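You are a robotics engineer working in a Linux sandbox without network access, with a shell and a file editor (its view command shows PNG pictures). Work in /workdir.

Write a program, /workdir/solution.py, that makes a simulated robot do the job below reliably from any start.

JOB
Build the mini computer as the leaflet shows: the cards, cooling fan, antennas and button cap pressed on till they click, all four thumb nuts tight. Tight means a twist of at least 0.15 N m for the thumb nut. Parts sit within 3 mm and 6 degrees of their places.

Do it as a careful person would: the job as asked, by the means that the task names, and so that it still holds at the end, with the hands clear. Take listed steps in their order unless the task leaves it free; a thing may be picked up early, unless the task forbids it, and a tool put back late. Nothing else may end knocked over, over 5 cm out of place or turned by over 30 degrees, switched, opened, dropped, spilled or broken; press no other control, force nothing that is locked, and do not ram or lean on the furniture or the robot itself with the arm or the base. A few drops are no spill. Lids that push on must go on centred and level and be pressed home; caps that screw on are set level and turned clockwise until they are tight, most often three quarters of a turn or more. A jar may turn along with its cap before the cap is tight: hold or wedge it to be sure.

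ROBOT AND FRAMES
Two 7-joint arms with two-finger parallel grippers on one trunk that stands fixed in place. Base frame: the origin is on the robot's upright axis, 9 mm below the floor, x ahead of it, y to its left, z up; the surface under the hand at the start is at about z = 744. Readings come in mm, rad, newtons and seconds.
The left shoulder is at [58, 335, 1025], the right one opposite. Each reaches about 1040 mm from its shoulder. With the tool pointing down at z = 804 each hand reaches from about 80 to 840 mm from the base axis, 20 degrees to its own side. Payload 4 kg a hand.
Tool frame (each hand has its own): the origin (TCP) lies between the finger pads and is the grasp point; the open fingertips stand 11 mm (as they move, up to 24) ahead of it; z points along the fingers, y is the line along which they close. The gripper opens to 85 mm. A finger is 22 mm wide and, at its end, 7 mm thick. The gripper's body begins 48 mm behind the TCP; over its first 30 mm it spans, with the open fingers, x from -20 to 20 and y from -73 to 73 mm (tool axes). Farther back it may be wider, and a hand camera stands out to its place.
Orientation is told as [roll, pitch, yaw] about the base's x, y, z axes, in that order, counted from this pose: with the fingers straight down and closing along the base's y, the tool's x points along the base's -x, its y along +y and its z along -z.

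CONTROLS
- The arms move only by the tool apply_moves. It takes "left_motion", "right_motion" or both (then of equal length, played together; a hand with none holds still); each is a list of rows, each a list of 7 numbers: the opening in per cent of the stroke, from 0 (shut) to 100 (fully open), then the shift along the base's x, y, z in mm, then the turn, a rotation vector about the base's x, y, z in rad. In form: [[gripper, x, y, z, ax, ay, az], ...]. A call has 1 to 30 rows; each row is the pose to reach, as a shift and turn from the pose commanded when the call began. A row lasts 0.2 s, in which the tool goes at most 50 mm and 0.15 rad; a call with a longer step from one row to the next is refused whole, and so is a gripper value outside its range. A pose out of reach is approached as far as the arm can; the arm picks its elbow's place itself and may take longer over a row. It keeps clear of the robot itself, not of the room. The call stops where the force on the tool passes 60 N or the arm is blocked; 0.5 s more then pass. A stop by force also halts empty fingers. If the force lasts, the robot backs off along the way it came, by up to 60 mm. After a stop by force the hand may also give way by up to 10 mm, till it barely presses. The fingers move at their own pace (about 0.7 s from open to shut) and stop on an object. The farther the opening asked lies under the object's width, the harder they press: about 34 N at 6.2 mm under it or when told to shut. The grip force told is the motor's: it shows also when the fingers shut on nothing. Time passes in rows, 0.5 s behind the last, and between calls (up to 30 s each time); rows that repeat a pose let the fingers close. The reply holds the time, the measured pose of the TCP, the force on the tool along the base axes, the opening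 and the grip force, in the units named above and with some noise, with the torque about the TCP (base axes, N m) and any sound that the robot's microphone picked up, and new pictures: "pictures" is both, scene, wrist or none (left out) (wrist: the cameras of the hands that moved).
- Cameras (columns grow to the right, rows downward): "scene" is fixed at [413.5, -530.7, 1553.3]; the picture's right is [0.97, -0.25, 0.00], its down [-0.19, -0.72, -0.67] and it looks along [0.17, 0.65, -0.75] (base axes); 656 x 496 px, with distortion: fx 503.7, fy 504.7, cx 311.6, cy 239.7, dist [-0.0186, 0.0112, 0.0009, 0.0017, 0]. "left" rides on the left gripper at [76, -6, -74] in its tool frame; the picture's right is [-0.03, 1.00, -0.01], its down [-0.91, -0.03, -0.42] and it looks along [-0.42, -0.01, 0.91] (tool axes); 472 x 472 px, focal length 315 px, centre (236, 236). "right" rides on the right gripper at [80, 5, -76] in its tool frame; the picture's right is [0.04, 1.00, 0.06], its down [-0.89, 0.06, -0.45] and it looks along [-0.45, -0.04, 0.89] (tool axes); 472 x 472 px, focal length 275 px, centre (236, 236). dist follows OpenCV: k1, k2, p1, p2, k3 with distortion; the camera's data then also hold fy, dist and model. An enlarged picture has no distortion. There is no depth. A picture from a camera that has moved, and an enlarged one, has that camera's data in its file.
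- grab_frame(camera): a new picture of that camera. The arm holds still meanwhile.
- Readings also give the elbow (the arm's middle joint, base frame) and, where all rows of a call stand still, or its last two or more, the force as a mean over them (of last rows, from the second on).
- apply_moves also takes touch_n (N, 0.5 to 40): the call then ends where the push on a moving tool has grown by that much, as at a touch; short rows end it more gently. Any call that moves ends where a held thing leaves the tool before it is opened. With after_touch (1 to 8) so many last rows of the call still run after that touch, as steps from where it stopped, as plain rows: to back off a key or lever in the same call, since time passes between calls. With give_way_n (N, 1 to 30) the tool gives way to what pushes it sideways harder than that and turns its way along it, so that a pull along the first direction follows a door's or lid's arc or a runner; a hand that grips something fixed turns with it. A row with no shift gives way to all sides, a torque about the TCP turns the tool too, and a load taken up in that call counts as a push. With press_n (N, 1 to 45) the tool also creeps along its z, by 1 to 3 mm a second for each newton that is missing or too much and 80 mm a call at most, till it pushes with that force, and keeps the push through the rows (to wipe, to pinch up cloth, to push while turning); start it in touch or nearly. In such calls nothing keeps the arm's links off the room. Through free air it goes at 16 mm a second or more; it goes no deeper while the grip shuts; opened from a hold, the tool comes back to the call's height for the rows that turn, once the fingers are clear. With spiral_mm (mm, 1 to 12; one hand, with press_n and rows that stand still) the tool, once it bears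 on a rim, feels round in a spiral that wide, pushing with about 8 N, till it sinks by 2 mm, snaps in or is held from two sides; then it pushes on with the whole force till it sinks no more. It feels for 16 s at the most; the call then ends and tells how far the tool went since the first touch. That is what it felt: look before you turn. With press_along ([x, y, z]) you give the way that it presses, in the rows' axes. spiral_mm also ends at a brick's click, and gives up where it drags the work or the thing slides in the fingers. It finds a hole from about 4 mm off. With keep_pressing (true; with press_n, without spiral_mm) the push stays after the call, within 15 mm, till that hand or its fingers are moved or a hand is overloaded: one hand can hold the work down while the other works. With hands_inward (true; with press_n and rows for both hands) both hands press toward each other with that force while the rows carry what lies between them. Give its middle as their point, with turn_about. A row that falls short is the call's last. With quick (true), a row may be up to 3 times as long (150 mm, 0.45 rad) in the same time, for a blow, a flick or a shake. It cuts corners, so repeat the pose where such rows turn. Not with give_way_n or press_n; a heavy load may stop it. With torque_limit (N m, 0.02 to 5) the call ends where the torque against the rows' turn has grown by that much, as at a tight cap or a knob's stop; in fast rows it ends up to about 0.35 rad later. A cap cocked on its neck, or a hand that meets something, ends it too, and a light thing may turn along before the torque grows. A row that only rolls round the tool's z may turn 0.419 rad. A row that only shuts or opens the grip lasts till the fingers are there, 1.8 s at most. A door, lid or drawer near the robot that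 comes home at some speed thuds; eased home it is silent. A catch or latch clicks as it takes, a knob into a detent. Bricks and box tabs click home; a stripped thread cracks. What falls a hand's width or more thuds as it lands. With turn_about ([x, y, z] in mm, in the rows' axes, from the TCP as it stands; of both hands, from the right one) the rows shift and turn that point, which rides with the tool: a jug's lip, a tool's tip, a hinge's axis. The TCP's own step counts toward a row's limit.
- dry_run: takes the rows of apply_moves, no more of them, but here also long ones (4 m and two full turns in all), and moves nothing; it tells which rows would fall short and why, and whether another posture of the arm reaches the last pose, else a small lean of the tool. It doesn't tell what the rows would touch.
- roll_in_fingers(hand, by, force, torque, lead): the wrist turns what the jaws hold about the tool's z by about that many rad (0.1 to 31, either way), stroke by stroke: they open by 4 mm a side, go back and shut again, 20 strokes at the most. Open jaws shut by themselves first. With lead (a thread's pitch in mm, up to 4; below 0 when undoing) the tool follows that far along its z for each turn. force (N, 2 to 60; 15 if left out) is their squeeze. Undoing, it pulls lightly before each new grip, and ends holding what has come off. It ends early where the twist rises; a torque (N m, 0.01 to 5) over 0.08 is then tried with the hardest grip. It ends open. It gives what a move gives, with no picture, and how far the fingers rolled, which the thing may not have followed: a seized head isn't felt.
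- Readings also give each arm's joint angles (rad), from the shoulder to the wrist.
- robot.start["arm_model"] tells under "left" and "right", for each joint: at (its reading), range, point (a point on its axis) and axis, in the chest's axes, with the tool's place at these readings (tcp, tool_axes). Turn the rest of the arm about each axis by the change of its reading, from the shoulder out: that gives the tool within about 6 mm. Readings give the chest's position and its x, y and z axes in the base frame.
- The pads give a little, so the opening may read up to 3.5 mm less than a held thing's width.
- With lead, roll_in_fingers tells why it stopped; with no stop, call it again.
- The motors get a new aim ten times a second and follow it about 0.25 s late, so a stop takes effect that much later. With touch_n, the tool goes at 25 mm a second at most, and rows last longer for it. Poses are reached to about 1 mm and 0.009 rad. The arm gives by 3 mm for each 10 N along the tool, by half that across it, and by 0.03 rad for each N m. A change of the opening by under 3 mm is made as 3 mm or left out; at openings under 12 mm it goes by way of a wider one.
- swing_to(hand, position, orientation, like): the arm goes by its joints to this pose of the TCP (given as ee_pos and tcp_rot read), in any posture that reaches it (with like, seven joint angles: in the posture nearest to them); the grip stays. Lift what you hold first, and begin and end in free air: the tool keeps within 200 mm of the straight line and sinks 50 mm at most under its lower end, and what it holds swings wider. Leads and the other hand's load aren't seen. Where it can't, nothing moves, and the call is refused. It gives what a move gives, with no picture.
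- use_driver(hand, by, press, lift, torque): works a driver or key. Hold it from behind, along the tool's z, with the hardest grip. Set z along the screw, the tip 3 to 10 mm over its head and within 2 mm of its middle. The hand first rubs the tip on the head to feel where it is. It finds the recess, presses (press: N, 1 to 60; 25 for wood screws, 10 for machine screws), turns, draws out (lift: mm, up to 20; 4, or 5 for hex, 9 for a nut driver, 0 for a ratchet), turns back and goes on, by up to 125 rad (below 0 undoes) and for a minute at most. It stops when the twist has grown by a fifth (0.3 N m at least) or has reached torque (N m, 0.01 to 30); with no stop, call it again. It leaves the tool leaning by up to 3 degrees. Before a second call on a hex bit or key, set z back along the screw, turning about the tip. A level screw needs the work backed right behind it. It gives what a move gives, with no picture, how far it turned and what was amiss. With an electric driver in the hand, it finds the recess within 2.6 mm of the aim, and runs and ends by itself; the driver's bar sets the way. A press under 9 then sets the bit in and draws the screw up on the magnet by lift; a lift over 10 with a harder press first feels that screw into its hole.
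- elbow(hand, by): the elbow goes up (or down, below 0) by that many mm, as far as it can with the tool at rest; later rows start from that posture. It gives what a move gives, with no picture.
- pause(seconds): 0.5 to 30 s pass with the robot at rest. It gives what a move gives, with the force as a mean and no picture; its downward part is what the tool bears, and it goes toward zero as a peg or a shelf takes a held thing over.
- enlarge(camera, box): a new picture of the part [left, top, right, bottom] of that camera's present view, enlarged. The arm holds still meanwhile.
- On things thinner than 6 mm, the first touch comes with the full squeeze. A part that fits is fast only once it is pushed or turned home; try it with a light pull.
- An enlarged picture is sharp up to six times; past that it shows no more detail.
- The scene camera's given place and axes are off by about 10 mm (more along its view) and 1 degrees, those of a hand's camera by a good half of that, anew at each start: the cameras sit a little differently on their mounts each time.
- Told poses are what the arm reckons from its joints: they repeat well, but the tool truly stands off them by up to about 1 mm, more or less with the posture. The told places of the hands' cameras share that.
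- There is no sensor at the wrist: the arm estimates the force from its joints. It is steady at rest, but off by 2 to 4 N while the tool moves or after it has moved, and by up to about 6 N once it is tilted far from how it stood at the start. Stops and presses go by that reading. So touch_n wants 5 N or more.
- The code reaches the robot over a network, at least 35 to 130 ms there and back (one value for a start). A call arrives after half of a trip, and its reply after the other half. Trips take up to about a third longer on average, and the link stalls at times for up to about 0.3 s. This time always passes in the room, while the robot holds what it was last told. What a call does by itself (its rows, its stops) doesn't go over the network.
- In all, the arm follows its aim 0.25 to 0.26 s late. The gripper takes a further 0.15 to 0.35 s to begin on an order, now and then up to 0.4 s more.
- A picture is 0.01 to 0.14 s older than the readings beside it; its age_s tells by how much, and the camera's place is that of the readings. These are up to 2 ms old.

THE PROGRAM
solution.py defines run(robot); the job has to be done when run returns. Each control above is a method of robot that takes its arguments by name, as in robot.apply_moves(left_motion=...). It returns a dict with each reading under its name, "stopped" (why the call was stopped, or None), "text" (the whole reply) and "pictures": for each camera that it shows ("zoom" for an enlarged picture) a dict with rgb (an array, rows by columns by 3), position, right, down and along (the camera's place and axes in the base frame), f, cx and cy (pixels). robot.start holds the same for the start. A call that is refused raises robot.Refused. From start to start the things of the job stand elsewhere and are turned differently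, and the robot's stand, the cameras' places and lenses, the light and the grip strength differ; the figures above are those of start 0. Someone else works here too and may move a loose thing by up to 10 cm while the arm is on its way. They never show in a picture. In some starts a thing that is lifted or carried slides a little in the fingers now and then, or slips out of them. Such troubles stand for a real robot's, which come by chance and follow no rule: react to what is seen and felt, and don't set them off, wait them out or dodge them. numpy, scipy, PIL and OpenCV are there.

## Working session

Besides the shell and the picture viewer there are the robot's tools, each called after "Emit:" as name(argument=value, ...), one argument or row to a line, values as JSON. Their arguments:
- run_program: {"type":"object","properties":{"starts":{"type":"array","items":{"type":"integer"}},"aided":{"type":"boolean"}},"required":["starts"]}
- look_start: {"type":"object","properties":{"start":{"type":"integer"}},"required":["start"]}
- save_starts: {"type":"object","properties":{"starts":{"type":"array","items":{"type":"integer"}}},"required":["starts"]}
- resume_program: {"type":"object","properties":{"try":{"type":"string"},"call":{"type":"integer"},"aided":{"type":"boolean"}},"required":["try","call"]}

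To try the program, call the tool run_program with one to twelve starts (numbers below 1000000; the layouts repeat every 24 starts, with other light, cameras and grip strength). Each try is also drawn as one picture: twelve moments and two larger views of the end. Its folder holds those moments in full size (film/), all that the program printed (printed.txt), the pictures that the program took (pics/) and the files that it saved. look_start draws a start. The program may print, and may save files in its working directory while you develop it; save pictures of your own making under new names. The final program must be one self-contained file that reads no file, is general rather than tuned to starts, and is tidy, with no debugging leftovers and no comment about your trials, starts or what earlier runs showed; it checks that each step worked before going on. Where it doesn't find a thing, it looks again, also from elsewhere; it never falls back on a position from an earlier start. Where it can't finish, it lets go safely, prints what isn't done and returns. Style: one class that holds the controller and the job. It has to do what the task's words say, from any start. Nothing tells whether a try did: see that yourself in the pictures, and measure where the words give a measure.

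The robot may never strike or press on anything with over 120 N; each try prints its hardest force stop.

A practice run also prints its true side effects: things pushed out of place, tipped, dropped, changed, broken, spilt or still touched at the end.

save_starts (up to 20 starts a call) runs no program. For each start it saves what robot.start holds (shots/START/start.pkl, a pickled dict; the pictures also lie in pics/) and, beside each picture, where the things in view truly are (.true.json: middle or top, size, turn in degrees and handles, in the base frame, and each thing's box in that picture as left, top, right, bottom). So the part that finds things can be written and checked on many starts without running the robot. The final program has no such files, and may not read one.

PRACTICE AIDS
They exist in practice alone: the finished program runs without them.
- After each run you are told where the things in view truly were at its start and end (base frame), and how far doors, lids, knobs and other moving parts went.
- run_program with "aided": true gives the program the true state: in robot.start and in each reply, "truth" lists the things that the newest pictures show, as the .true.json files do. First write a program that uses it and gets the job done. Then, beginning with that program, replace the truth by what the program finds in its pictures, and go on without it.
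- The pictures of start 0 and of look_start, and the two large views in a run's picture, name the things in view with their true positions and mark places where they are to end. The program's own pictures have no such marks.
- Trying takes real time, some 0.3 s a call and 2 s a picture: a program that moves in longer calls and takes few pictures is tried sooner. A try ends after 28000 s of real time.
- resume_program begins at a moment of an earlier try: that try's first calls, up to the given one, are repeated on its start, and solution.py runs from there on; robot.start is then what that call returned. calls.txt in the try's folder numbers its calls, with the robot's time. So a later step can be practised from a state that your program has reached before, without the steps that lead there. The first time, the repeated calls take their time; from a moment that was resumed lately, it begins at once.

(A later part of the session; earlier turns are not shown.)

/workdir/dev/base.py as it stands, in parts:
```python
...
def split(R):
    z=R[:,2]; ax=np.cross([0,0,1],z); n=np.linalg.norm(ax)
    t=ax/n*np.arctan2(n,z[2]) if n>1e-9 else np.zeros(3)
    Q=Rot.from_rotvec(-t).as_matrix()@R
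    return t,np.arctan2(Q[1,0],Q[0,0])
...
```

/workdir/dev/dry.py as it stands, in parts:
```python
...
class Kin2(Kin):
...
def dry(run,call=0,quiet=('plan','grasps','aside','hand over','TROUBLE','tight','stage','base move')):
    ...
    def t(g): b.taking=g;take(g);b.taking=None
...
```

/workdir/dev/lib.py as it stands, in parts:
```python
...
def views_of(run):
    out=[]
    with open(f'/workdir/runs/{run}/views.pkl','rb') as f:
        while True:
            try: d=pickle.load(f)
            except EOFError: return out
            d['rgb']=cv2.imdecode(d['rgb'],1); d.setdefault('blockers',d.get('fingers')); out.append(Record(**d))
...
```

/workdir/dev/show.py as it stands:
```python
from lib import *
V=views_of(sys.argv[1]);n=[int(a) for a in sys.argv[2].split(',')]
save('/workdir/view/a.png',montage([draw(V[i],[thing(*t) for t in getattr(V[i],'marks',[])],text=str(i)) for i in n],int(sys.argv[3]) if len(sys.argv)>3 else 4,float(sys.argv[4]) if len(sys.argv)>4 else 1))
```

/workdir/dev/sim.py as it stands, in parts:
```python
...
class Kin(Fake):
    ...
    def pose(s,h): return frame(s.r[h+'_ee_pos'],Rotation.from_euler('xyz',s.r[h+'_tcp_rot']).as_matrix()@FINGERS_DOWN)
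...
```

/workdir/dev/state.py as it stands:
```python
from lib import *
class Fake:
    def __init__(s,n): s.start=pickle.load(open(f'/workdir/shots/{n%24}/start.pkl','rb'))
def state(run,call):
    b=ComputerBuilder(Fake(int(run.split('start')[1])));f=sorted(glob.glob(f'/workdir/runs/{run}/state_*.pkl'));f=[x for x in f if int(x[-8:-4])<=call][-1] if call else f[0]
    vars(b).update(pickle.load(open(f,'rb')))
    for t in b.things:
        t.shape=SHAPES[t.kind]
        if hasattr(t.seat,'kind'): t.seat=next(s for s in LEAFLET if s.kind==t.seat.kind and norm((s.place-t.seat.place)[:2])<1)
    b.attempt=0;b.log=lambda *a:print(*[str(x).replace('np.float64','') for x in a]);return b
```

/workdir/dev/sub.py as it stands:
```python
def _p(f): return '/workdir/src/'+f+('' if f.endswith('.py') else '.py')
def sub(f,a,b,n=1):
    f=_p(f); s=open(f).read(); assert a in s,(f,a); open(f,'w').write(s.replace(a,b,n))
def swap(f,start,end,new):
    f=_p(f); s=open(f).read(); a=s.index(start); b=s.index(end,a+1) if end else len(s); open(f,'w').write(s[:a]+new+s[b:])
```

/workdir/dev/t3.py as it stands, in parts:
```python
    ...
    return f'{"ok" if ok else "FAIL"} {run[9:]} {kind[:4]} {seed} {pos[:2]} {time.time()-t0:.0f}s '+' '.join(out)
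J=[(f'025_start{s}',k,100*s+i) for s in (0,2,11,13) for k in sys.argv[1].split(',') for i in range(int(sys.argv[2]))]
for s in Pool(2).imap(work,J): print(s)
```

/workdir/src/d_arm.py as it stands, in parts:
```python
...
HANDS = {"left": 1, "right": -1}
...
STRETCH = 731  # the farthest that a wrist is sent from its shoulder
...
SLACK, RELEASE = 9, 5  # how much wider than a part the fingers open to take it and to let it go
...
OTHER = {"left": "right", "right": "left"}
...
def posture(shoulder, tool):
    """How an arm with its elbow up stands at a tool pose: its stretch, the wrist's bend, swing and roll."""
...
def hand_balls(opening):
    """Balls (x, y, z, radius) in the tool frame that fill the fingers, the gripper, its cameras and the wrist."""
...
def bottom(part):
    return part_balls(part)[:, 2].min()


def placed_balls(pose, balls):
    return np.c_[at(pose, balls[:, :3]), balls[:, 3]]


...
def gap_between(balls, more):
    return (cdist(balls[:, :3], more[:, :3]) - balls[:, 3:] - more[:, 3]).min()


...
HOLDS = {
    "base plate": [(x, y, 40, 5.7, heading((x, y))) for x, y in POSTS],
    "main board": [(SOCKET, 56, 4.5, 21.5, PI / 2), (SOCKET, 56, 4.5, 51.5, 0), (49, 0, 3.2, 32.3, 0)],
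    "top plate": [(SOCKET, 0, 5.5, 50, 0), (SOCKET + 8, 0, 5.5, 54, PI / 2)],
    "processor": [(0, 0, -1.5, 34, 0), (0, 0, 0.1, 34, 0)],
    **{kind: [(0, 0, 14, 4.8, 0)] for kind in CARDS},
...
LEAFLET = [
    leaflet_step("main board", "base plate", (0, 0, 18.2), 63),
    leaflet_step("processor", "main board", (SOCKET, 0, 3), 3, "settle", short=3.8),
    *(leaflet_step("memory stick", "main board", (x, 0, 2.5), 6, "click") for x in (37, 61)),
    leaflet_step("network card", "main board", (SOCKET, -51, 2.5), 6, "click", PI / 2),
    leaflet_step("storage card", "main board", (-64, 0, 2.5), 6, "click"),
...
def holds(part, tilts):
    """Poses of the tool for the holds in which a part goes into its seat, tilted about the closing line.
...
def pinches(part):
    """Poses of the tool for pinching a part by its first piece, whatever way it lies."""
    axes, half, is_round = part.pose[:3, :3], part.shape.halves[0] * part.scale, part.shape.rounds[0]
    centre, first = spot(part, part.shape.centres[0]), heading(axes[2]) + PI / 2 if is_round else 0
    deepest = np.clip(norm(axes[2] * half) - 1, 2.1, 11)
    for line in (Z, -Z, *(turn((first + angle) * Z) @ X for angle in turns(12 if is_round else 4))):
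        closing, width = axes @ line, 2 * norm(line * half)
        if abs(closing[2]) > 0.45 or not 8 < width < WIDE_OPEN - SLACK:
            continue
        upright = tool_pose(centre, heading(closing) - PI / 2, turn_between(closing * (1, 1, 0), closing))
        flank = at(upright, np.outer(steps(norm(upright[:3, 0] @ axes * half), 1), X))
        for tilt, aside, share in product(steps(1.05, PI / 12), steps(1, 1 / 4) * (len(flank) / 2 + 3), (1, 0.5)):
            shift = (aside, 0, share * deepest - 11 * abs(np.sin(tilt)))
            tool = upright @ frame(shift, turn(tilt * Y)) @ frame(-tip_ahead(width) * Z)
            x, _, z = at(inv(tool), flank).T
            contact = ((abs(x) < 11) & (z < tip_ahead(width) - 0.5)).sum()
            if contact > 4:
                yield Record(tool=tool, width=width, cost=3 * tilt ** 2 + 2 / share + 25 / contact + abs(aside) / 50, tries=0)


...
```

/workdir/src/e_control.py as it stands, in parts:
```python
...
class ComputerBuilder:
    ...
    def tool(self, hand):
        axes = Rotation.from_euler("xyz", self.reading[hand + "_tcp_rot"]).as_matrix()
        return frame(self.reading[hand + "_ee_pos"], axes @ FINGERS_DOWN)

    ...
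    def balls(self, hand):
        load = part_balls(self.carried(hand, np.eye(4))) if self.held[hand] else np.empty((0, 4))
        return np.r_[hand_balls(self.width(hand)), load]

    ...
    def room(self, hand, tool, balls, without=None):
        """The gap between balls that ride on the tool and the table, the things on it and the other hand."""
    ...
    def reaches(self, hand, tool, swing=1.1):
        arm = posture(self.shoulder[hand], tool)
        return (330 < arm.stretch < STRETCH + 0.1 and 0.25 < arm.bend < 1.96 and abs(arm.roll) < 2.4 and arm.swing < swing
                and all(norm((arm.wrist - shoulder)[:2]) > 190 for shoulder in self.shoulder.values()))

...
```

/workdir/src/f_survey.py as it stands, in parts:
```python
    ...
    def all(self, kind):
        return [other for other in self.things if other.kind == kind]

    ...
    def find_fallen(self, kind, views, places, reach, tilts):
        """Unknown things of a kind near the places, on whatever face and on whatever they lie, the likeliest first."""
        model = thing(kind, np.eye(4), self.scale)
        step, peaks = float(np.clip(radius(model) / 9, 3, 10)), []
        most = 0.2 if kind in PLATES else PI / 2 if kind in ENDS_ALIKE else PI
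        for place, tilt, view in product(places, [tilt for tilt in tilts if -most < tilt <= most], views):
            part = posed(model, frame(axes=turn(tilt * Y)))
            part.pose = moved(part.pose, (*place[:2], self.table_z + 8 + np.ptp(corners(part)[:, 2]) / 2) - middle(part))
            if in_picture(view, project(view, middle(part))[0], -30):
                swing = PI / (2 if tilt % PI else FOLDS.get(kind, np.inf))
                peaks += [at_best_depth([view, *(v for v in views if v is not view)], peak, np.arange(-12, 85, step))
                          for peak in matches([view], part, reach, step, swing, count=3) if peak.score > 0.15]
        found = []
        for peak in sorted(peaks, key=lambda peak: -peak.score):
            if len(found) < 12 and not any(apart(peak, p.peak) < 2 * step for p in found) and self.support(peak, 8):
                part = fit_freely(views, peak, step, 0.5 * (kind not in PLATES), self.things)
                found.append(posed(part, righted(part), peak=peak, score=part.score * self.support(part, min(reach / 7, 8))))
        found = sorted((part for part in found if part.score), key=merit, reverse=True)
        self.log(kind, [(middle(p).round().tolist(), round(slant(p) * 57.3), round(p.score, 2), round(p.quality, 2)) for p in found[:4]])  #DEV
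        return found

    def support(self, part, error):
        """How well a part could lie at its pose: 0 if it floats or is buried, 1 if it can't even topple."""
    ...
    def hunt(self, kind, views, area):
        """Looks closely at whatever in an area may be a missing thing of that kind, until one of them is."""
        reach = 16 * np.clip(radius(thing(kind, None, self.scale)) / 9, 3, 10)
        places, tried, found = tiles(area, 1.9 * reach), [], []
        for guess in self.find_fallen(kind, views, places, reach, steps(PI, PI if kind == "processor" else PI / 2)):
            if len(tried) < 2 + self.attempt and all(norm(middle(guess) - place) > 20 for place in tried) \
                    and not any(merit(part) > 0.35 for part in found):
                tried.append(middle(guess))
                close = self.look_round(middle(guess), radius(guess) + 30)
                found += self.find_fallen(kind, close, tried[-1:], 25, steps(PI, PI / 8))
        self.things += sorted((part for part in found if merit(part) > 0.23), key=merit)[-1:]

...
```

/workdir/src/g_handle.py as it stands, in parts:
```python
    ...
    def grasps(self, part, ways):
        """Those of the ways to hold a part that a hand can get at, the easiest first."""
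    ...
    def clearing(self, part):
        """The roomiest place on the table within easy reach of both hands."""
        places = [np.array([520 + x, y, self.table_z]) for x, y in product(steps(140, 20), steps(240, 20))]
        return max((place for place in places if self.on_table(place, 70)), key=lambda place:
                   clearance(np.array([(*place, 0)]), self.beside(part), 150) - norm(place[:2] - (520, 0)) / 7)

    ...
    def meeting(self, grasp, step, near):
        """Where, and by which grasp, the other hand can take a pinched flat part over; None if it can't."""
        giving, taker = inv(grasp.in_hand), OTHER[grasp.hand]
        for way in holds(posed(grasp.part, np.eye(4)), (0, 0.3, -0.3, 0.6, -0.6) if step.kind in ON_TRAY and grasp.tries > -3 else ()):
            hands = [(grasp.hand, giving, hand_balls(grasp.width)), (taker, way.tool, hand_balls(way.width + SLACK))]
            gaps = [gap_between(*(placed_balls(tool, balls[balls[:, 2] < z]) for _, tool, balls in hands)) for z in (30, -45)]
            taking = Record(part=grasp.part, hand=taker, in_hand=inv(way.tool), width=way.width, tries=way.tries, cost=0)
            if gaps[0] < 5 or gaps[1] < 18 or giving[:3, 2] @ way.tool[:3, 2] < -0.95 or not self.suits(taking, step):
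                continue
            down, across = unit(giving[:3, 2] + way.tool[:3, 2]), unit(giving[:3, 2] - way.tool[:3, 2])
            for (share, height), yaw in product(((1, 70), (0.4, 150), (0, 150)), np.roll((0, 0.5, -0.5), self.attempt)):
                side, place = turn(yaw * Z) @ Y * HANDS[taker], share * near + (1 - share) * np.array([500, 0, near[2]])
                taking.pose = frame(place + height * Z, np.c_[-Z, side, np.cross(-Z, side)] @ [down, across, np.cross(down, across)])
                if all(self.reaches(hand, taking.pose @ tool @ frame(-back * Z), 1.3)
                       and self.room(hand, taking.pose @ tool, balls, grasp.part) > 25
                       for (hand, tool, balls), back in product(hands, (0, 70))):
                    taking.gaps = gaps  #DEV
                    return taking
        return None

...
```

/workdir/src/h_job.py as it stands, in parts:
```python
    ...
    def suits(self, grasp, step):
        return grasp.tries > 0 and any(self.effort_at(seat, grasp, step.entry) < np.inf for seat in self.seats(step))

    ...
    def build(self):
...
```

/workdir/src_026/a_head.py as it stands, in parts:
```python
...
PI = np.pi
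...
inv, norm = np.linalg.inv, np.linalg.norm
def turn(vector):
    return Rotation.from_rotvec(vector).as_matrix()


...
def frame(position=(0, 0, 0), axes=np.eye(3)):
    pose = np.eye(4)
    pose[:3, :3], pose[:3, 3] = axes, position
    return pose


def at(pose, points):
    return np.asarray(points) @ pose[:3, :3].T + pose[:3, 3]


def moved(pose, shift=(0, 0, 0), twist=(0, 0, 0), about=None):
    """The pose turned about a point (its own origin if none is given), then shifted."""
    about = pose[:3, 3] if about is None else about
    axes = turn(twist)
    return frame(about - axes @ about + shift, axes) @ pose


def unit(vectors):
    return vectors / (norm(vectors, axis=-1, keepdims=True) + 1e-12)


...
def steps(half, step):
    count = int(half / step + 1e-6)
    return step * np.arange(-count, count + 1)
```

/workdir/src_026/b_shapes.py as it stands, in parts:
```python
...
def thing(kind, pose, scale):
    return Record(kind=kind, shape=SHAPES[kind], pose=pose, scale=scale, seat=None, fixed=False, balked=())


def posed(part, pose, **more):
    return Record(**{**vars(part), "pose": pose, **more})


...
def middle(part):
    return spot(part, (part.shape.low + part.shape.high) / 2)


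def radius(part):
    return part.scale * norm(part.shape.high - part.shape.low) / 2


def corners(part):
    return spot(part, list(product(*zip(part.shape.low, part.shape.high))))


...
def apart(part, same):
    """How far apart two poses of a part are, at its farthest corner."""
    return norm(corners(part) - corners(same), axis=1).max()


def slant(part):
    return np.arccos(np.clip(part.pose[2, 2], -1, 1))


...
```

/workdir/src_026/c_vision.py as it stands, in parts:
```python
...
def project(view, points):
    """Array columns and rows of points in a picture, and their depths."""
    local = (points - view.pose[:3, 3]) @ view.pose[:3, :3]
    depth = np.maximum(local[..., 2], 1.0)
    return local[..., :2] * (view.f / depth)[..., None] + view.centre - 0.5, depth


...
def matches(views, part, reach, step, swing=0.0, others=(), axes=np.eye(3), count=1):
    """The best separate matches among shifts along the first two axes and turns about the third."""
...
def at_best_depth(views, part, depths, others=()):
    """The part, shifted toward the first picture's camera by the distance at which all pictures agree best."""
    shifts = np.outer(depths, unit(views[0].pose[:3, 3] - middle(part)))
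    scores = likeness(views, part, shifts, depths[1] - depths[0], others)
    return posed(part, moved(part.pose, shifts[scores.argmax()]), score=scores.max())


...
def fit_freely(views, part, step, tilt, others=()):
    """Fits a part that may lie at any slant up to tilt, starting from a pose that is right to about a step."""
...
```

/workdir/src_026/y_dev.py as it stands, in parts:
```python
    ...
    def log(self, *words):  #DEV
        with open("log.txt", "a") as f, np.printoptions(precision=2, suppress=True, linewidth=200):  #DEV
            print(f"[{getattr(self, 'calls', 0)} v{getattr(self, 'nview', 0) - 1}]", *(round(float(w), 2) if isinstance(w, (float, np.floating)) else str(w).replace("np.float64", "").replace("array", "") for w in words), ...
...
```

```bash
cd /workdir/dev && (time timeout 550 python3 -u t_hunt.py 'storage card (46|162)$' 026_start18 025_start15) 2>&1 | cut -c1-200 | head -20; grep -n "card \[\|stick \[" ../runs/026_start18/log.txt ../runs/025_start15/log.txt | grep "\[(" | cut -c1-210 | head -24
```

```text
18 v162 storag W3 16s | 0.16 t156/180 e163 | 0.11 t141/180 e169 | 0.11 t155/180 e161 

real	0m19.215s
user	0m18.973s
sys	0m0.211s
../runs/026_start18/log.txt:121:[386 v142] network card [([632.0, -114.0, 730.0], 87, (0.54), (0.85)), ([632.0, -114.0, 730.0], 96, (0.44), (0.62)), ([623.0, -109.0, 740.0], 168, (0.28), (0.62)), ([641.0, -117.
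../runs/026_start18/log.txt:122:[392 v145] network card [([632.0, -115.0, 730.0], 88, (0.74), (0.94)), ([632.0, -115.0, 730.0], 88, (0.74), (0.94)), ([632.0, -115.0, 730.0], 88, (0.75), (0.92)), ([632.0, -115.0
../runs/026_start18/log.txt:152:[457 v162] storage card [([551.0, 48.0, 742.0], 8, (0.41), (0.78)), ([553.0, 61.0, 740.0], 14, (0.4), (0.74)), ([556.0, 49.0, 756.0], 148, (0.27), (0.39)), ([561.0, 45.0, 762.0],
../runs/026_start18/log.txt:153:[466 v165] storage card [([559.0, 53.0, 763.0], 149, (0.28), (0.39)), ([555.0, 41.0, 759.0], 155, (0.28), (0.36)), ([562.0, 43.0, 748.0], 80, (0.22), (0.26)), ([566.0, 55.0, 748.
../runs/026_start18/log.txt:154:[472 v168] storage card [([560.0, 57.0, 763.0], 152, (0.31), (0.49)), ([558.0, 43.0, 766.0], 151, (0.27), (0.38)), ([565.0, 56.0, 747.0], 73, (0.28), (0.31)), ([543.0, 45.0, 747.
../runs/026_start18/log.txt:155:[490 v176] storage card [([552.0, 40.0, 744.0], 10, (0.34), (0.7)), ([560.0, 42.0, 739.0], 61, (0.2), (0.73)), ([523.0, 123.0, 767.0], 107, (0.17), (0.27)), ([515.0, 103.0, 762.0
../runs/026_start18/log.txt:156:[497 v179] storage card [([559.0, 50.0, 763.0], 149, (0.32), (0.42)), ([565.0, 55.0, 747.0], 68, (0.28), (0.34)), ([561.0, 39.0, 747.0], 58, (0.26), (0.31)), ([562.0, 42.0, 747.0
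../runs/026_start18/log.txt:157:[503 v182] storage card [([512.0, 104.0, 743.0], 99, (0.15), (0.51)), ([508.0, 126.0, 748.0], 35, (0.16), (0.27)), ([530.0, 119.0, 768.0], 133, (0.2), (0.2)), ([517.0, 121.0, 766
../runs/026_start18/log.txt:158:[509 v185] storage card [([525.0, 99.0, 768.0], 126, (0.22), (0.27)), ([516.0, 95.0, 747.0], 58, (0.16), (0.33)), ([523.0, 100.0, 769.0], 127, (0.19), (0.27)), ([512.0, 104.0, 74
../runs/026_start18/log.txt:161:[527 v193] storage card [([556.0, 58.0, 742.0], 7, (0.39), (0.83)), ([553.0, 42.0, 743.0], 11, (0.34), (0.77)), ([548.0, 54.0, 740.0], 175, (0.32), (0.51)), ([556.0, 55.0, 754.0]
../runs/026_start18/log.txt:162:[534 v196] storage card [([562.0, 44.0, 747.0], 64, (0.27), (0.52)), ([562.0, 44.0, 747.0], 64, (0.27), (0.51)), ([548.0, 45.0, 743.0], 20, (0.25), (0.55)), ([558.0, 54.0, 760.0]
../runs/026_start18/log.txt:163:[540 v199] storage card [([508.0, 103.0, 767.0], 127, (0.18), (0.22)), ([520.0, 103.0, 748.0], 99, (0.18), (0.22)), ([509.0, 107.0, 764.0], 154, (0.19), (0.19)), ([518.0, 123.0, 
../runs/026_start18/log.txt:166:[558 v207] storage card [([548.0, 55.0, 739.0], 175, (0.26), (0.51)), ([556.0, 55.0, 754.0], 148, (0.28), (0.45)), ([550.0, 47.0, 743.0], 160, (0.28), (0.4)), ([512.0, 104.0, 760
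../runs/026_start18/log.txt:167:[565 v210] storage card [([556.0, 45.0, 759.0], 159, (0.26), (0.4)), ([560.0, 58.0, 762.0], 150, (0.26), (0.38)), ([565.0, 55.0, 747.0], 79, (0.22), (0.27)), ([562.0, 43.0, 747.0
../runs/026_start18/log.txt:168:[571 v213] storage card [([517.0, 123.0, 747.0], 143, (0.17), (0.26)), ([526.0, 102.0, 765.0], 150, (0.17), (0.21)), ([508.0, 106.0, 770.0], 154, (0.17), (0.16)), ([508.0, 104.0,
../runs/026_start18/log.txt:169:[577 v216] storage card [([514.0, 103.0, 742.0], 102, (0.14), (0.57)), ([517.0, 119.0, 775.0], 23, (0.21), (0.3)), ([514.0, 102.0, 759.0], 98, (0.25), (0.26)), ([534.0, 114.0, 77
../runs/026_start18/log.txt:172:[595 v224] storage card [([552.0, 40.0, 744.0], 12, (0.34), (0.67)), ([552.0, 51.0, 743.0], 155, (0.27), (0.44)), ([556.0, 59.0, 761.0], 170, (0.25), (0.42)), ([548.0, 52.0, 742.
../runs/026_start18/log.txt:173:[602 v227] storage card [([562.0, 45.0, 746.0], 52, (0.34), (0.54)), ([548.0, 48.0, 743.0], 22, (0.26), (0.58)), ([556.0, 41.0, 763.0], 149, (0.29), (0.4)), ([556.0, 49.0, 759.0]
../runs/026_start18/log.txt:174:[608 v230] storage card [([562.0, 44.0, 746.0], 61, (0.32), (0.48)), ([559.0, 46.0, 762.0], 141, (0.25), (0.3)), ([555.0, 56.0, 753.0], 161, (0.22), (0.29)), ([565.0, 55.0, 747.0
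../runs/026_start18/log.txt:175:[615 v233] storage card [([529.0, 96.0, 761.0], 128, (0.2), (0.24)), ([524.0, 102.0, 767.0], 144, (0.18), (0.22)), ([508.0, 104.0, 767.0], 127, (0.18), (0.21)), ([511.0, 104.0, 7
../runs/026_start18/log.txt:178:[633 v241] storage card [([556.0, 58.0, 742.0], 8, (0.39), (0.81)), ([551.0, 47.0, 743.0], 154, (0.27), (0.44)), ([549.0, 53.0, 771.0], 1, (0.28), (0.38)), ([556.0, 56.0, 757.0],
../runs/026_start18/log.txt:179:[640 v244] storage card [([565.0, 55.0, 746.0], 63, (0.29), (0.53)), ([562.0, 44.0, 747.0], 66, (0.26), (0.56)), ([558.0, 53.0, 760.0], 154, (0.31), (0.35)), ([555.0, 46.0, 758.0
../runs/026_start18/log.txt:180:[646 v247] storage card [([560.0, 60.0, 762.0], 156, (0.3), (0.41)), ([560.0, 59.0, 762.0], 156, (0.3), (0.38)), ([555.0, 69.0, 743.0], 18, (0.22), (0.44)), ([566.0, 56.0, 747.0]
../runs/026_start18/log.txt:181:[652 v250] storage card [([514.0, 102.0, 744.0], 93, (0.22), (0.46)), ([530.0, 116.0, 768.0], 141, (0.2), (0.22)), ([531.0, 113.0, 770.0], 149, (0.22), (0.18)), ([512.0, 101.0, 7
```

```bash
cd /workdir/dev && python3 show.py 026_start18 160,161,162 3 && cat > t.py <<'EOF'
from state import *
run='026_start18';V=views_of(run);vs=V[160:163];b=state(run,457);b.things=[thing(*t) for t in vs[-1].things]
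kind='storage card'
T=[t for v in vs for t in v.truth or [] if t['name']==kind][0];print(T)
c=np.array(T['centre'],float)
for v in vs: print(project(v,c))
model=thing(kind,np.eye(4),b.scale);step=float(np.clip(radius(model)/9,3,10))
for tilt in (0,PI/2,PI):
  for view in vs:
    part=posed(model,frame(axes=turn(tilt*Y)));part.pose=moved(part.pose,(*c[:2],b.table_z+8+np.ptp(corners(part)[:,2])/2)-middle(part))
    for peak in matches([view],part,30,step,PI/2,count=1):
        p=at_best_depth([view,*(v for v in vs if v is not view)],peak,np.arange(-12,85,step));f=fit_freely(vs,p,step,.5,b.things)
        print(round(tilt,1),round(peak.score,2),round(p.score,2),middle(p)-c,b.support(p,8),'|',round(f.score,2),round(f.quality,2),middle(f)-c,round(slant(f)*57),b.support(f,8))
EOF
python3 t.py | cut -c1-220
```

```text
{'name': 'storage card', 'centre': [695.0, -37.0, 742.0], 'size': [5.0, 57.0, 30.0], 'yaw': -66.0, 'tilt': 180, 'foot_top_z': [727.0, 757.0]}
(array([211.673, 137.235]), np.float64(336.4742281744068))
(array([226.147, 133.973]), np.float64(322.71689813706973))
(array([214.791, 135.338]), np.float64(304.9505231705957))
0 0.27 0.2 [ 0.235 -3.719  0.413] 1.0 | 0.19 0.33 [ 0.093 -3.901  1.775] 2 1.0
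0 0.19 0.15 [-10.499   3.409   6.918] 1.0 | 0.23 0.29 [-8.078  4.229 10.636] 9 1.0
0 0.14 0.19 [-0.049 -3.332  3.262] 1.0 | 0.19 0.34 [ 0.972 -3.57   1.888] 2 1.0
1.6 0.22 0.15 [  2.721 -10.072  17.229] 0.0 | 0.19 0.34 [ 3.082 -7.599 18.381] 46 0.0
1.6 0.2 0.16 [  1.071 -10.204  14.449] 0.0 | 0.18 0.27 [ 4.555 -9.472 16.063] 74 0.0
1.6 0.09 0.1 [ 7.137 -3.934  1.426] 1.0 | 0.27 0.47 [ 1.069  1.239 -3.441] 177 1.0
3.1 0.32 0.2 [ 0.133 -1.572  3.709] 1.0 | 0.29 0.61 [ 0.977  1.564 -2.54 ] 179 1.0
3.1 0.24 0.19 [2.471 2.234 0.14 ] 1.0 | 0.3 0.58 [ 0.712  1.37  -1.927] 178 1.0
3.1 0.1 0.17 [-0.086 -3.127 -0.336] 1.0 | 0.29 0.61 [ 1.03   1.565 -2.608] 178 1.0
```

View /workdir/view/a.png

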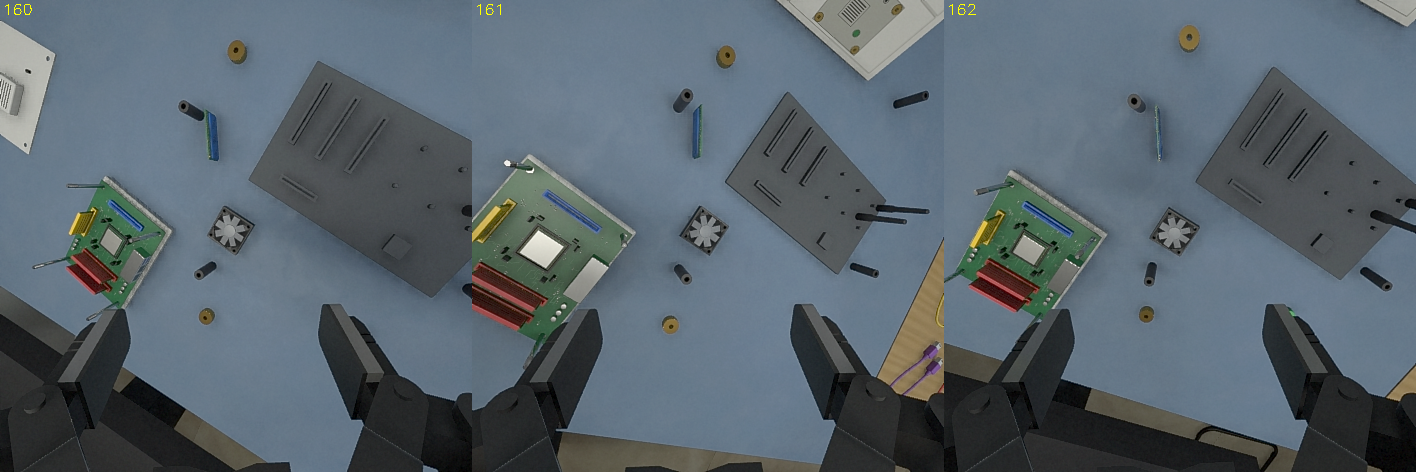

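```bash
cd /workdir/dev && cat > e.py <<'EOF'
from sub import *
sub('f_survey','''            if len(found) < 12 and not any(apart(peak, p.peak) < 2 * step for p in found) and self.support(peak, 8):
''','''            near = [apart(peak, part.peak) for part in found if norm(middle(peak) - middle(part.peak)) < 40]
            if len(found) < 14 and len(near) < max(12 / len(places), 2) and min(near, default=np.inf) > 2 * step \\
                    and self.support(peak, 8):
''')
sub('f_survey','if len(tried) < 2 + self.attempt and all(','if len(tried) < 3 + self.attempt and all(')
EOF
python3 e.py; grep -n "card \[(\|stick \[(" ../runs/025_start15/log.txt | cut -c1-60 | head -4;  (time timeout 550 python3 -u t_hunt.py '(card|stick) (46|162|176|142)$' 026_start18 025_start15) 2>&1 | cut -c1-200 | head -20
```

```text
51:[128 v46] memory stick [([557.0, -214.0, 758.0], 91, (0.2
52:[134 v49] memory stick [([573.0, -180.0, 776.0], 31, (0.1
53:[140 v52] memory stick [([803.0, -410.0, 761.0], 11, (0.2
54:[146 v55] memory stick [([601.0, -176.0, 757.0], 149, (0.
18 v142 networ W3 15s | 0.46 t87/90 e1 | 0.06 t7/90 e146 | 0.04 t168/90 e162 
18 v162 storag W3 10s | 0.17 t179/180 e3 | 0.10 t165/180 e164 | 0.06 t2/180 e5 
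18 v176 storag W8 70s | 0.18 t61/180 e152 | 0.11 t34/180 e585 | 0.06 t164/180 e512 
15 v46 memory W3 13s | 0.27 t1/180 e7 | 0.19 t179/180 e1 | 0.11 t10/0 e144 

real	1m23.502s
user	1m51.033s
sys	0m0.246s
```

```bash
cd /workdir/dev && (time timeout 570 python3 -u t3.py 'processor,memory stick,storage card,network card' 3) 2>&1 | cut -c1-200 | head -60
```

```text
FAIL 0 proc 0 [729. 326.] 319s plan0 asid plan0 asid plan0 asid plan0 asid plan0 asid TROU:no hand gets the processor to  plan0 asid plan0 asid plan0 asid plan0 asid plan0 asid TROU:no hand gets the p
FAIL 0 proc 1 [538. -90.] 317s plan0 asid plan0 asid plan0 asid plan0 asid plan0 asid TROU:no hand gets the processor to  plan0 asid plan0 asid plan0 asid plan0 asid plan0 asid TROU:no hand gets the p

real	9m30.013s
user	0m0.421s
sys	0m0.038s
```

```bash
cd /workdir/dev && cat > t.py <<'EOF'
from dry import *
run='025_start0'
for kind,tl in (('processor',PI),('memory stick',PI/2),('network card',PI/2),('memory stick',PI)):
    f=[l for l in open(f'/workdir/runs/{run}/log.txt') if '===== '+kind in l][0];call=int(f[1:].split()[0])
    b=dry(run,call,());p=[t for t in b.all(kind) if not t.seat][0];step=[s for s in LEAFLET if s.kind==kind][0]
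    p.pose=frame((538,-90,0),turn(.7*Z)@turn(tl*Y));p.pose[2,3]=b.table_z-bottom(p)
    t0=time.time();G=b.grasps(p,[*holds(p,steps(1.2,.15)),*pinches(p)]);near=b.clearing(p);print(kind,len(G),time.time()-t0,near);n=0
    for gi,grasp in enumerate(G):
        giving,taker=inv(grasp.in_hand),OTHER[grasp.hand]
        for way in holds(posed(p,np.eye(4)),(0,.3,-.3,.6,-.6)):
            hands=[(grasp.hand,giving,hand_balls(grasp.width)),(taker,way.tool,hand_balls(way.width+SLACK))]
            gaps=[gap_between(*(placed_balls(tool,balls[balls[:,2]<z]) for _,tool,balls in hands)) for z in (30,-45)]
            if gaps[0]<5 or gaps[1]<18 or giving[:3,2]@way.tool[:3,2]<-.95: continue
            taking=Record(part=p,hand=taker,in_hand=inv(way.tool),width=way.width,tries=2,cost=0)
            if not b.suits(taking,step): continue
            down,across=unit(giving[:3,2]+way.tool[:3,2]),unit(giving[:3,2]-way.tool[:3,2]);R=[]
            for (share,height),yaw in product(((1,70),(.4,150),(0,150)),(0,.5,-.5)):
                side,place=turn(yaw*Z)@Y*HANDS[taker],share*near+(1-share)*np.array([500,0,near[2]])
                P=frame(place+height*Z,np.c_[-Z,side,np.cross(-Z,side)]@[down,across,np.cross(down,across)])
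                A=[posture(b.shoulder[h],P@t@frame(-k*Z)) for h,t,_ in hands for k in (0,70)]
                R.append((max(a.swing for a in A),max(abs(a.roll) for a in A),max(a.bend for a in A),share,yaw))
            n+=1
            if n<7: print(gi,round(grasp.cost,1),np.round(gaps),round(np.arccos(giving[:3,2]@way.tool[:3,2]),2),np.array(min(R)),np.array(R[0]))
        if n>6:break
EOF
timeout 500 python3 t.py 2>&1 | cut -c1-200
```

```text
processor 98 0.501725435256958 [ 380.   -140.    743.84]
0 3.2 [ 17. 109.] 2.54 [1.507 2.775 1.34  0.    0.   ] [2.032 3.094 1.296 1.    0.   ]
0 3.2 [ 18. 111.] 2.54 [1.507 2.776 1.342 0.    0.   ] [2.029 3.091 1.296 1.    0.   ]
0 3.2 [ 17. 109.] 2.54 [1.507 2.775 1.34  0.    0.   ] [2.032 3.094 1.296 1.    0.   ]
0 3.2 [ 18. 111.] 2.54 [1.507 2.776 1.342 0.    0.   ] [2.029 3.091 1.296 1.    0.   ]
1 3.3 [ 17. 109.] 2.54 [1.503 1.189 1.339 0.    0.   ] [2.041 1.643 1.292 1.    0.   ]
1 3.3 [ 18. 111.] 2.54 [1.503 1.189 1.34  0.    0.   ] [2.041 1.643 1.292 1.    0.   ]
memory stick 132 0.5427381992340088 [ 380.   -140.    743.84]
0 3.1 [19. 19.] 1.57 [1.113 2.647 1.041 0.    0.   ] [1.73  2.852 0.94  1.    0.   ]
0 3.1 [19. 19.] 1.57 [1.113 2.133 1.041 0.    0.   ] [1.73  2.852 0.94  1.    0.   ]
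0 3.1 [20. 20.] 1.57 [1.121 2.637 1.036 0.    0.   ] [1.759 3.115 0.936 1.    0.   ]
0 3.1 [20. 20.] 1.57 [1.107 1.826 1.052 0.    0.   ] [1.693 2.539 0.943 1.    0.   ]
0 3.1 [20. 20.] 1.57 [1.107 2.66  1.052 0.    0.   ] [1.693 2.539 0.943 1.    0.   ]
0 3.1 [20. 20.] 1.57 [1.121 2.443 1.036 0.    0.   ] [1.759 3.115 0.936 1.    0.   ]
network card 125 0.5346531867980957 [ 380.   -140.    743.84]
0 3.2 [10. 24.] 1.57 [1.104 2.647 1.041 0.    0.   ] [1.73  2.836 0.951 1.    0.   ]
0 3.2 [10. 24.] 1.57 [1.104 2.126 1.041 0.    0.   ] [1.73  2.836 0.951 1.    0.   ]
0 3.2 [ 8. 25.] 1.57 [1.111 2.637 1.036 0.    0.   ] [1.759 3.131 0.947 1.    0.   ]
0 3.2 [ 8. 25.] 1.57 [1.097 1.82  1.052 0.    0.   ] [1.693 2.524 0.954 1.    0.   ]
0 3.2 [ 8. 25.] 1.57 [1.097 2.66  1.052 0.    0.   ] [1.693 2.524 0.954 1.    0.   ]
0 3.2 [ 8. 25.] 1.57 [1.111 2.437 1.036 0.    0.   ] [1.759 3.131 0.947 1.    0.   ]
memory stick 0 0.17312049865722656 [ 380.   -140.    743.84]
```

```bash
cd /workdir/dev && cat > e.py <<'EOF'
from sub import *
sub('d_arm','''        flank = at(upright, np.outer(steps(norm(upright[:3, 0] @ axes * half), 1), X))
''','''        length, _, height = norm(upright[:3, :3].T @ axes * half, axis=1)
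        flank = at(upright, np.outer(steps(length, 1), X) if length > 3 else np.outer(steps(height, 1), Z))
''')
sub('d_arm','(len(flank) / 2 + 3)','(length + 3)')
sub('g_handle','''            if gaps[0] < 5 or gaps[1] < 18 or giving[:3, 2] @ way.tool[:3, 2] < -0.95 or not self.suits(taking, step):
''','''            opposed = -giving[:3, 2] @ way.tool[:3, 2]
            if gaps[0] < 5 or gaps[1] < 18 or opposed > 0.95 or not self.suits(taking, step):
''')
sub('g_handle','frame(-back * Z), 1.3)','frame(-back * Z), 1.32 + 0.35 * opposed)')
EOF
python3 e.py; (time timeout 570 python3 -u t3.py 'processor,memory stick,storage card,network card' 3) 2>&1 | cut -c1-200 | head -60
```

```text
ok 0 proc 0 [729. 326.] 1s plan0 hand
ok 0 proc 1 [538. -90.] 1s plan0 hand
ok 0 proc 2 [533. 242.] 1s plan0 hand
ok 0 memo 0 [775. 243.] 1s plan0 hand
ok 0 memo 1 [581. 254.] 1s plan0 hand
ok 0 memo 2 [ 697. -290.] 1s plan0 hand
ok 0 stor 0 [775. 243.] 1s plan0 hand
ok 0 stor 1 [581. 254.] 1s plan0 hand
ok 0 stor 2 [ 697. -290.] 1s plan0 hand
ok 0 netw 0 [775. 243.] 1s plan0 hand
ok 0 netw 1 [581. 254.] 1s plan0 hand
ok 0 netw 2 [ 697. -290.] 1s plan0 hand
ok 2 proc 200 [638.  18.] 1s plan0 hand
ok 2 proc 201 [626. 306.] 1s plan0 hand
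ok 2 proc 202 [540. 212.] 1s plan0 hand
ok 2 memo 200 [ 431. -299.] 1s plan0 hand
ok 2 memo 201 [784. -20.] 1s plan0 hand
ok 2 memo 202 [730. 134.] 1s plan0 hand
ok 2 stor 200 [ 431. -299.] 1s plan0 hand
ok 2 stor 201 [784. -20.] 1s plan0 hand
ok 2 stor 202 [730. 134.] 1s plan0 hand
ok 2 netw 200 [ 431. -299.] 1s plan0 hand
ok 2 netw 201 [784. -20.] 1s plan0 hand
ok 2 netw 202 [730. 134.] 1s plan0 hand
ok 11 proc 1100 [ 521. -335.] 3s plan0 hand
ok 11 proc 1101 [746. 310.] 3s plan0 hand
ok 11 proc 1102 [440. 247.] 5s plan0 hand
ok 11 memo 1100 [ 697. -446.] 2s plan0 hand
ok 11 memo 1101 [730. 311.] 1s plan0 hand
ok 11 memo 1102 [564. -78.] 1s plan0 hand
ok 11 stor 1100 [ 697. -446.] 2s plan0 hand
ok 11 stor 1101 [730. 311.] 1s plan0 hand
ok 11 stor 1102 [ 565. -386.] 2s plan0 hand
ok 11 netw 1100 [ 697. -446.] 2s plan0 hand
ok 11 netw 1101 [730. 311.] 1s plan0 hand
ok 11 netw 1102 [564. -78.] 1s plan0 hand
ok 13 proc 1300 [456. 323.] 5s plan0 hand TROU:there is no clear way for the  hand
ok 13 proc 1301 [ 744. -290.] 1s plan0 hand
ok 13 proc 1302 [ 679. -251.] 1s plan0 hand
ok 13 memo 1300 [608. 393.] 1s plan0 hand
ok 13 memo 1301 [ 492. -425.] 1s plan0 hand
ok 13 memo 1302 [509.  33.] 1s plan0 hand
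ok 13 stor 1300 [608. 393.] 1s plan0 hand
ok 13 stor 1301 [ 492. -425.] 1s plan0 hand
ok 13 stor 1302 [509.  33.] 1s plan0 hand
ok 13 netw 1300 [608. 393.] 1s plan0 hand
ok 13 netw 1301 [ 492. -425.] 1s plan0 hand
ok 13 netw 1302 [509.  33.] 1s plan0 hand

real	0m34.550s
user	1m7.284s
sys	0m0.153s
```

```bash
cd /workdir/dev && sed -i 's/for i in range(int(sys.argv\[2\]))/for i in range(3,int(sys.argv[2]))/' t3.py && (time timeout 570 python3 -u t3.py 'processor,memory stick,network card' 16) > /tmp/t3.txt 2>&1; grep -c "^ok" /tmp/t3.txt; grep -v "plan0 hand$" /tmp/t3.txt | cut -c1-230 | head -40
```

```text
156

real	2m5.812s
user	4m8.425s
sys	0m0.287s
```

```bash
cd /workdir/dev && A="025_start0 025_start2 025_start3 025_start4 025_start6 025_start8 025_start11 025_start12 025_start13 025_start14 025_start15 026_start1"; B="026_start7 026_start9 026_start10 026_start16 026_start17 026_start18 026_start19 026_start20 026_start21 026_start22 026_start23 $(ls -d ../runs/02*_start5 | tail -1 | xargs basename)"; (timeout 570 python3 -u dry.py $A > /tmp/a.txt 2>&1 &  timeout 570 python3 -u dry.py $B > /tmp/b.txt 2>&1; wait); cat /tmp/a.txt /tmp/b.txt | grep -v "is built" | cut -c1-150 | head -70
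```

```text
025_start0 23.78391671180725
025_start2 27.98681616783142
   base move [-60.  -0.   0.] [-0.    0.   -0.26] left 0.06
025_start3 33.36760902404785
025_start4 29.812034368515015
   base move [-20. -40.   0.] [ 0.  0. -0.] right 0.08
   tight way -inf
   tight way -inf
   stage 21 24
025_start6 30.526024341583252
   base move [-60.  -0.   0.] [-0.   -0.   -1.31] right 0.23
025_start8 32.42851662635803
025_start11 27.49593210220337
   base move [-20.  20.   0.] [-0.    0.    1.05] right 0.15
025_start12 30.589882135391235
   grasps 8
   aside [400.   20.  728.3] [0. 0. 1.] -0.52 [ 0.3   0.52 -0.  ]
025_start13 28.541656255722046
   base move [-0. -0.  0.] [-0.    0.    0.52] left 0.05
   grasps 242
   aside [489.34 -30.66 731.76] [0.71 0.71 0.  ] 0.79 [-0.56  0.56  0.  ]
   grasps 186
   hand over [460.     0.   879.44] [18.02 18.02]
   grasps 14
025_start14 42.488887548446655
   grasps 0
   TROUBLE neither hand can take the heat sink
Setback: neither hand can take the heat sink.
Traceback (most recent call last):
  File "/workdir/dev/dry.py", line 33, in <module>
    b=dry(run,0,('grasps','aside','hand over','TROUBLE','tight','stage','base move'));b.done=0;b.last=99;t0=time.time();b.build();print(run,time.time(
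                                                                                                                        ~~~~~~~^^
  File "/tmp/all_10269.py", line 1922, in build
    self.insist(self.carry_out, step)
    ~~~~~~~~~~~^^^^^^^^^^^^^^^^^^^^^^
  File "/tmp/all_10269.py", line 1910, in insist
    return action(*arguments)
  File "/tmp/all_10269.py", line 1878, in carry_out
    self.insert(self.fetch(step), step)
                ~~~~~~~~~~^^^^^^
  File "/tmp/all_10269.py", line 1863, in fetch
    grasp = self.choose(step)
  File "/tmp/all_10269.py", line 1842, in choose
    parts = self.loose(step.kind)
  File "/tmp/all_10269.py", line 1314, in loose
    self.hunt(part.kind, views, thing("surroundings", frame(point), 1.0))
    ~~~~~~~~~^^^^^^^^^^^^^^^^^^^^^^^^^^^^^^^^^^^^^^^^^^^^^^^^^^^^^^^^^^^^
  File "/tmp/all_10269.py", line 1298, in hunt
    for guess in self.find_fallen(kind, views, places, reach, steps(PI, PI if kind == "processor" else PI / 2)):
                 ~~~~~~~~~~~~~~~~^^^^^^^^^^^^^^^^^^^^^^^^^^^^^^^^^^^^^^^^^^^^^^^^^^^^^^^^^^^^^^^^^^^^^^^^^^^^^^
  File "/tmp/all_10269.py", line 1229, in find_fallen
    for peak in matches([view], part, reach, step, swing, count=3) if peak.score > 0.15]
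                ~~~~~~~^^^^^^^^^^^^^^^^^^^^^^^^^^^^^^^^^^^^^^^^^^^
  File "/tmp/all_10269.py", line 412, in matches
    scores = np.array([likeness(views, posed(part, pose), shifts, step, others) for pose in poses])
                       ~~~~~~~~^^^^^^^^^^^^^^^^^^^^^^^^^^^^^^^^^^^^^^^^^^^^^^^^
  File "/tmp/all_10269.py", line 393, in likeness
    points, field = edge.points[some], slopes(view, paint, shrink)
                                       ~~~~~~^^^^^^^^^^^^^^^^^^^^^
  File "/tmp/all_10269.py", line 368, in slopes
    if (paint, shrink) not in view.cache:
                              ^^^^^^^^^^
AttributeError: 'types.SimpleNamespace' object has no attribute 'cache'
   grasps 4
   aside [ 380.   -140.    743.71] [0. 0. 1.] -3.14 [-0.   -0.45  0.  ]
026_start7 31.77535128593445
026_start9 27.284799575805664
   grasps 3
   aside [480.   120.   738.26] [0. 0. 1.] 1.83 [-0.29 -0.08  0.  ]
026_start10 30.360585927963257
```

```bash
cd /workdir/dev && pkill -f dry.py; cat > t.py <<'EOF'
from dry import *
for run in sys.argv[1:]:
    b=dry(run,0,())
    for p in b.things:
        if p.kind not in HOLDS: continue
        G=b.grasps(p,holds(p,steps(.6,.15)))
        if len(G)>5: continue
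        print(run,p.kind,p.pose[:3,3].round(),len(G))
        for way,h in product(holds(p,steps(.9,.15)),HANDS):
            t=way.tool;balls=hand_balls(way.width+SLACK)
            if b.reaches(h,t) and posture(b.shoulder[h],moved(t,30*Z)).stretch<STRETCH and b.room(h,t,balls,p)>-.3:
                a=posture(b.shoulder[h],moved(t,30*Z))
                print('   ',h,round(way.cost,1),b.reaches(h,moved(t,30*Z)),np.array([a.stretch,a.bend,a.roll,a.swing]),round(b.room(h,moved(t,150*Z),balls)))
EOF
timeout 500 python3 t.py 025_start14 025_start15 026_start16 2>&1 | cut -c1-200 | head -60
```

```text
025_start14 thumb nut [ 959. -218.  729.] 0
    right 1.7 True [712.34    0.666   2.279   0.574] 28
    right 1.7 True [692.907   0.432  -0.393   0.289] 27
    right 1.7 True [712.34    0.666  -0.862   0.574] 28
    right 2.4 True [728.151   0.889  -1.289   0.882] 32
025_start15 heat sink [ 951. -523.  742.] 0
025_start15 memory stick [ 683. -342.  750.] 5
    left 2.4 True [722.475   0.817   1.911   0.863] 40
    right 0.3 True [719.05    1.748   0.199   0.059] 40
    right 0.1 True [674.614   1.39    0.203   0.032] 40
    right 0.0 True [628.422   1.093   0.227   0.   ] 40
    right 0.1 True [581.83    0.82    0.277   0.05 ] 40
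    right 0.3 True [535.253   0.553   0.384   0.15 ] 40
    left 2.4 True [722.475   0.817  -1.23    0.863] 40
025_start15 storage card [ 675. -377.  750.] 5
    right 0.3 True [713.026   1.71    0.145   0.043] 40
    right 0.1 True [668.171   1.367   0.149   0.024] 40
    right 0.0 True [621.482   1.073   0.168   0.   ] 40
    right 0.1 True [574.306   0.799   0.207   0.038] 40
    right 0.3 True [527.043   0.528   0.291   0.116] 40
026_start16 top plate [825. 225. 736.] 5
    left 1.7 True [595.482   0.335   2.39    0.528] 40
    left 0.7 True [725.974   1.343  -0.25    0.037] 40
    left 0.9 True [680.292   0.924  -0.307   0.096] 40
    left 1.2 True [636.307   0.606  -0.427   0.212] 40
    left 1.7 True [595.482   0.335  -0.751   0.528] 40
026_start16 memory stick [ 707. -237.  744.] 5
    left 2.4 True [697.571   0.874   1.583   1.018] 40
    left 1.7 True [716.128   0.973   1.879   0.733] 40
    right 0.1 True [709.217   1.545   0.126   0.019] 40
    right 0.0 True [662.168   1.194   0.137   0.   ] 40
    right 0.1 True [614.644   0.895   0.164   0.028] 40
    right 0.3 True [567.127   0.609   0.221   0.083] 40
    right 0.6 True [520.797   0.328   0.381   0.236] 40
    left 1.7 True [716.128   0.973  -1.262   0.733] 40
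    left 2.4 True [697.571   0.874  -1.558   1.018] 40
026_start16 storage card [ 707. -276.  744.] 4
    left 2.4 True [729.08    1.024   1.793   0.889] 40
    right 0.1 True [705.634   1.526   0.076   0.011] 40
    right 0.0 True [658.326   1.18    0.083   0.   ] 40
    right 0.1 True [610.5     0.882   0.099   0.017] 40
    right 0.3 True [562.629   0.595   0.135   0.051] 40
    left 2.4 True [729.08    1.024  -1.349   0.889] 40
```

```bash
cd /workdir/dev && cat > t.py <<'EOF'
from dry import *
import faulthandler;faulthandler.dump_traceback_later(100,exit=True)
run=sys.argv[1]
b=dry(run,0,('plan','grasps','aside','hand over','TROUBLE','tight','stage','base move','rake'));b.done=0;b.snapshot=lambda n:print(n);b.build()
EOF
(python3 -u t.py 025_start14 2>&1 | cut -c1-150 | head -24) & (python3 -u t.py 026_start16 2>&1 | cut -c1-150 | tail -22 > /tmp/b.txt); wait; cat /tmp/b.txt
```

```text
main board
   base move [-0. -0.  0.] [-0.    0.    0.52] left 0.05
   plan left 2 0.1 [363.74 200.14 729.44] -3.09 [0. 0. 0.] 20.78
processor
   plan right 2 0.24 [ 654.19 -289.42  744.91] 2.69 [-0.06 -0.14  0.  ] 32.87
memory stick
   plan left 2 0.61 [ 705.2  -116.74  737.18] -2.99 [ 0.05 -0.3   0.  ] 4.64
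memory stick
   grasps 242
   plan left 0 7.14 [ 710.55 -152.6   737.18] -1.44 [-0.78 -0.1   0.  ] 65.73
   aside [489.34 -30.66 731.76] [0.71 0.71 0.  ] 0.79 [-0.56  0.56  0.  ]
   grasps 186
   plan right 0 3.15 [489.34 -30.66 731.76] -2.36 [0. 0. 0.] 65.73
   hand over [460.     0.   879.44] [18.02 18.02]
network card
   plan right 2 0.41 [ 635.91 -162.63  737.18] -1.43 [ 0.15  0.02 -0.  ] 4.64
storage card
   plan right 2 0.26 [ 715.95 -187.24  737.18] -2.99 [ 0.02 -0.15  0.  ] 4.64
heat sink
   plan left 2 0.11 [566.49 563.77 729.44] 3.14 [0. 0. 0.] 48.33
cooling fan
   plan left 2 0.05 [599.44 315.75 729.44] 2.33 [0. 0. 0.] 48.14
spacer
   plan left 2 0.1 [ 513.58 -110.96  729.44] 2.36 [0. 0. 0.] 13.53
   plan left 2 0.38 [784.94  85.05 735.8 ] 2.88 [-0.04 -0.14  0.  ] 14.47
top plate
   plan left 2 0.97 [825.29 225.44 735.8 ] -3.06 [ 0.01 -0.15  0.  ] 55.8
thumb nut
   plan left 2 0.03 [397.11 301.2  735.8 ] 3.14 [0. 0. 0.] 22.84
tighten
thumb nut
   plan right 2 0.02 [ 488.71 -188.82  735.8 ] -2.88 [0. 0. 0.] 22.84
tighten
thumb nut
   plan right 2 0.14 [663.14 -62.63 735.8 ] -2.62 [0. 0. 0.] 22.84
tighten
thumb nut
   plan right 2 0.18 [665.66  -7.02 735.8 ] -2.62 [0. 0. 0.] 22.84
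tighten
button cap
   plan right 2 0.09 [622.93 -13.75 735.8 ] -2.62 [0. 0. 0.] 18.5
antenna
   plan right 2 0.15 [ 701.69 -424.07  744.06] 3.14 [0. 0. 0.] 9.3
antenna
   plan right 2 0.2 [ 728.85 -397.44  744.06] 3.14 [0. 0. 0.] 9.3
The computer is built.
```

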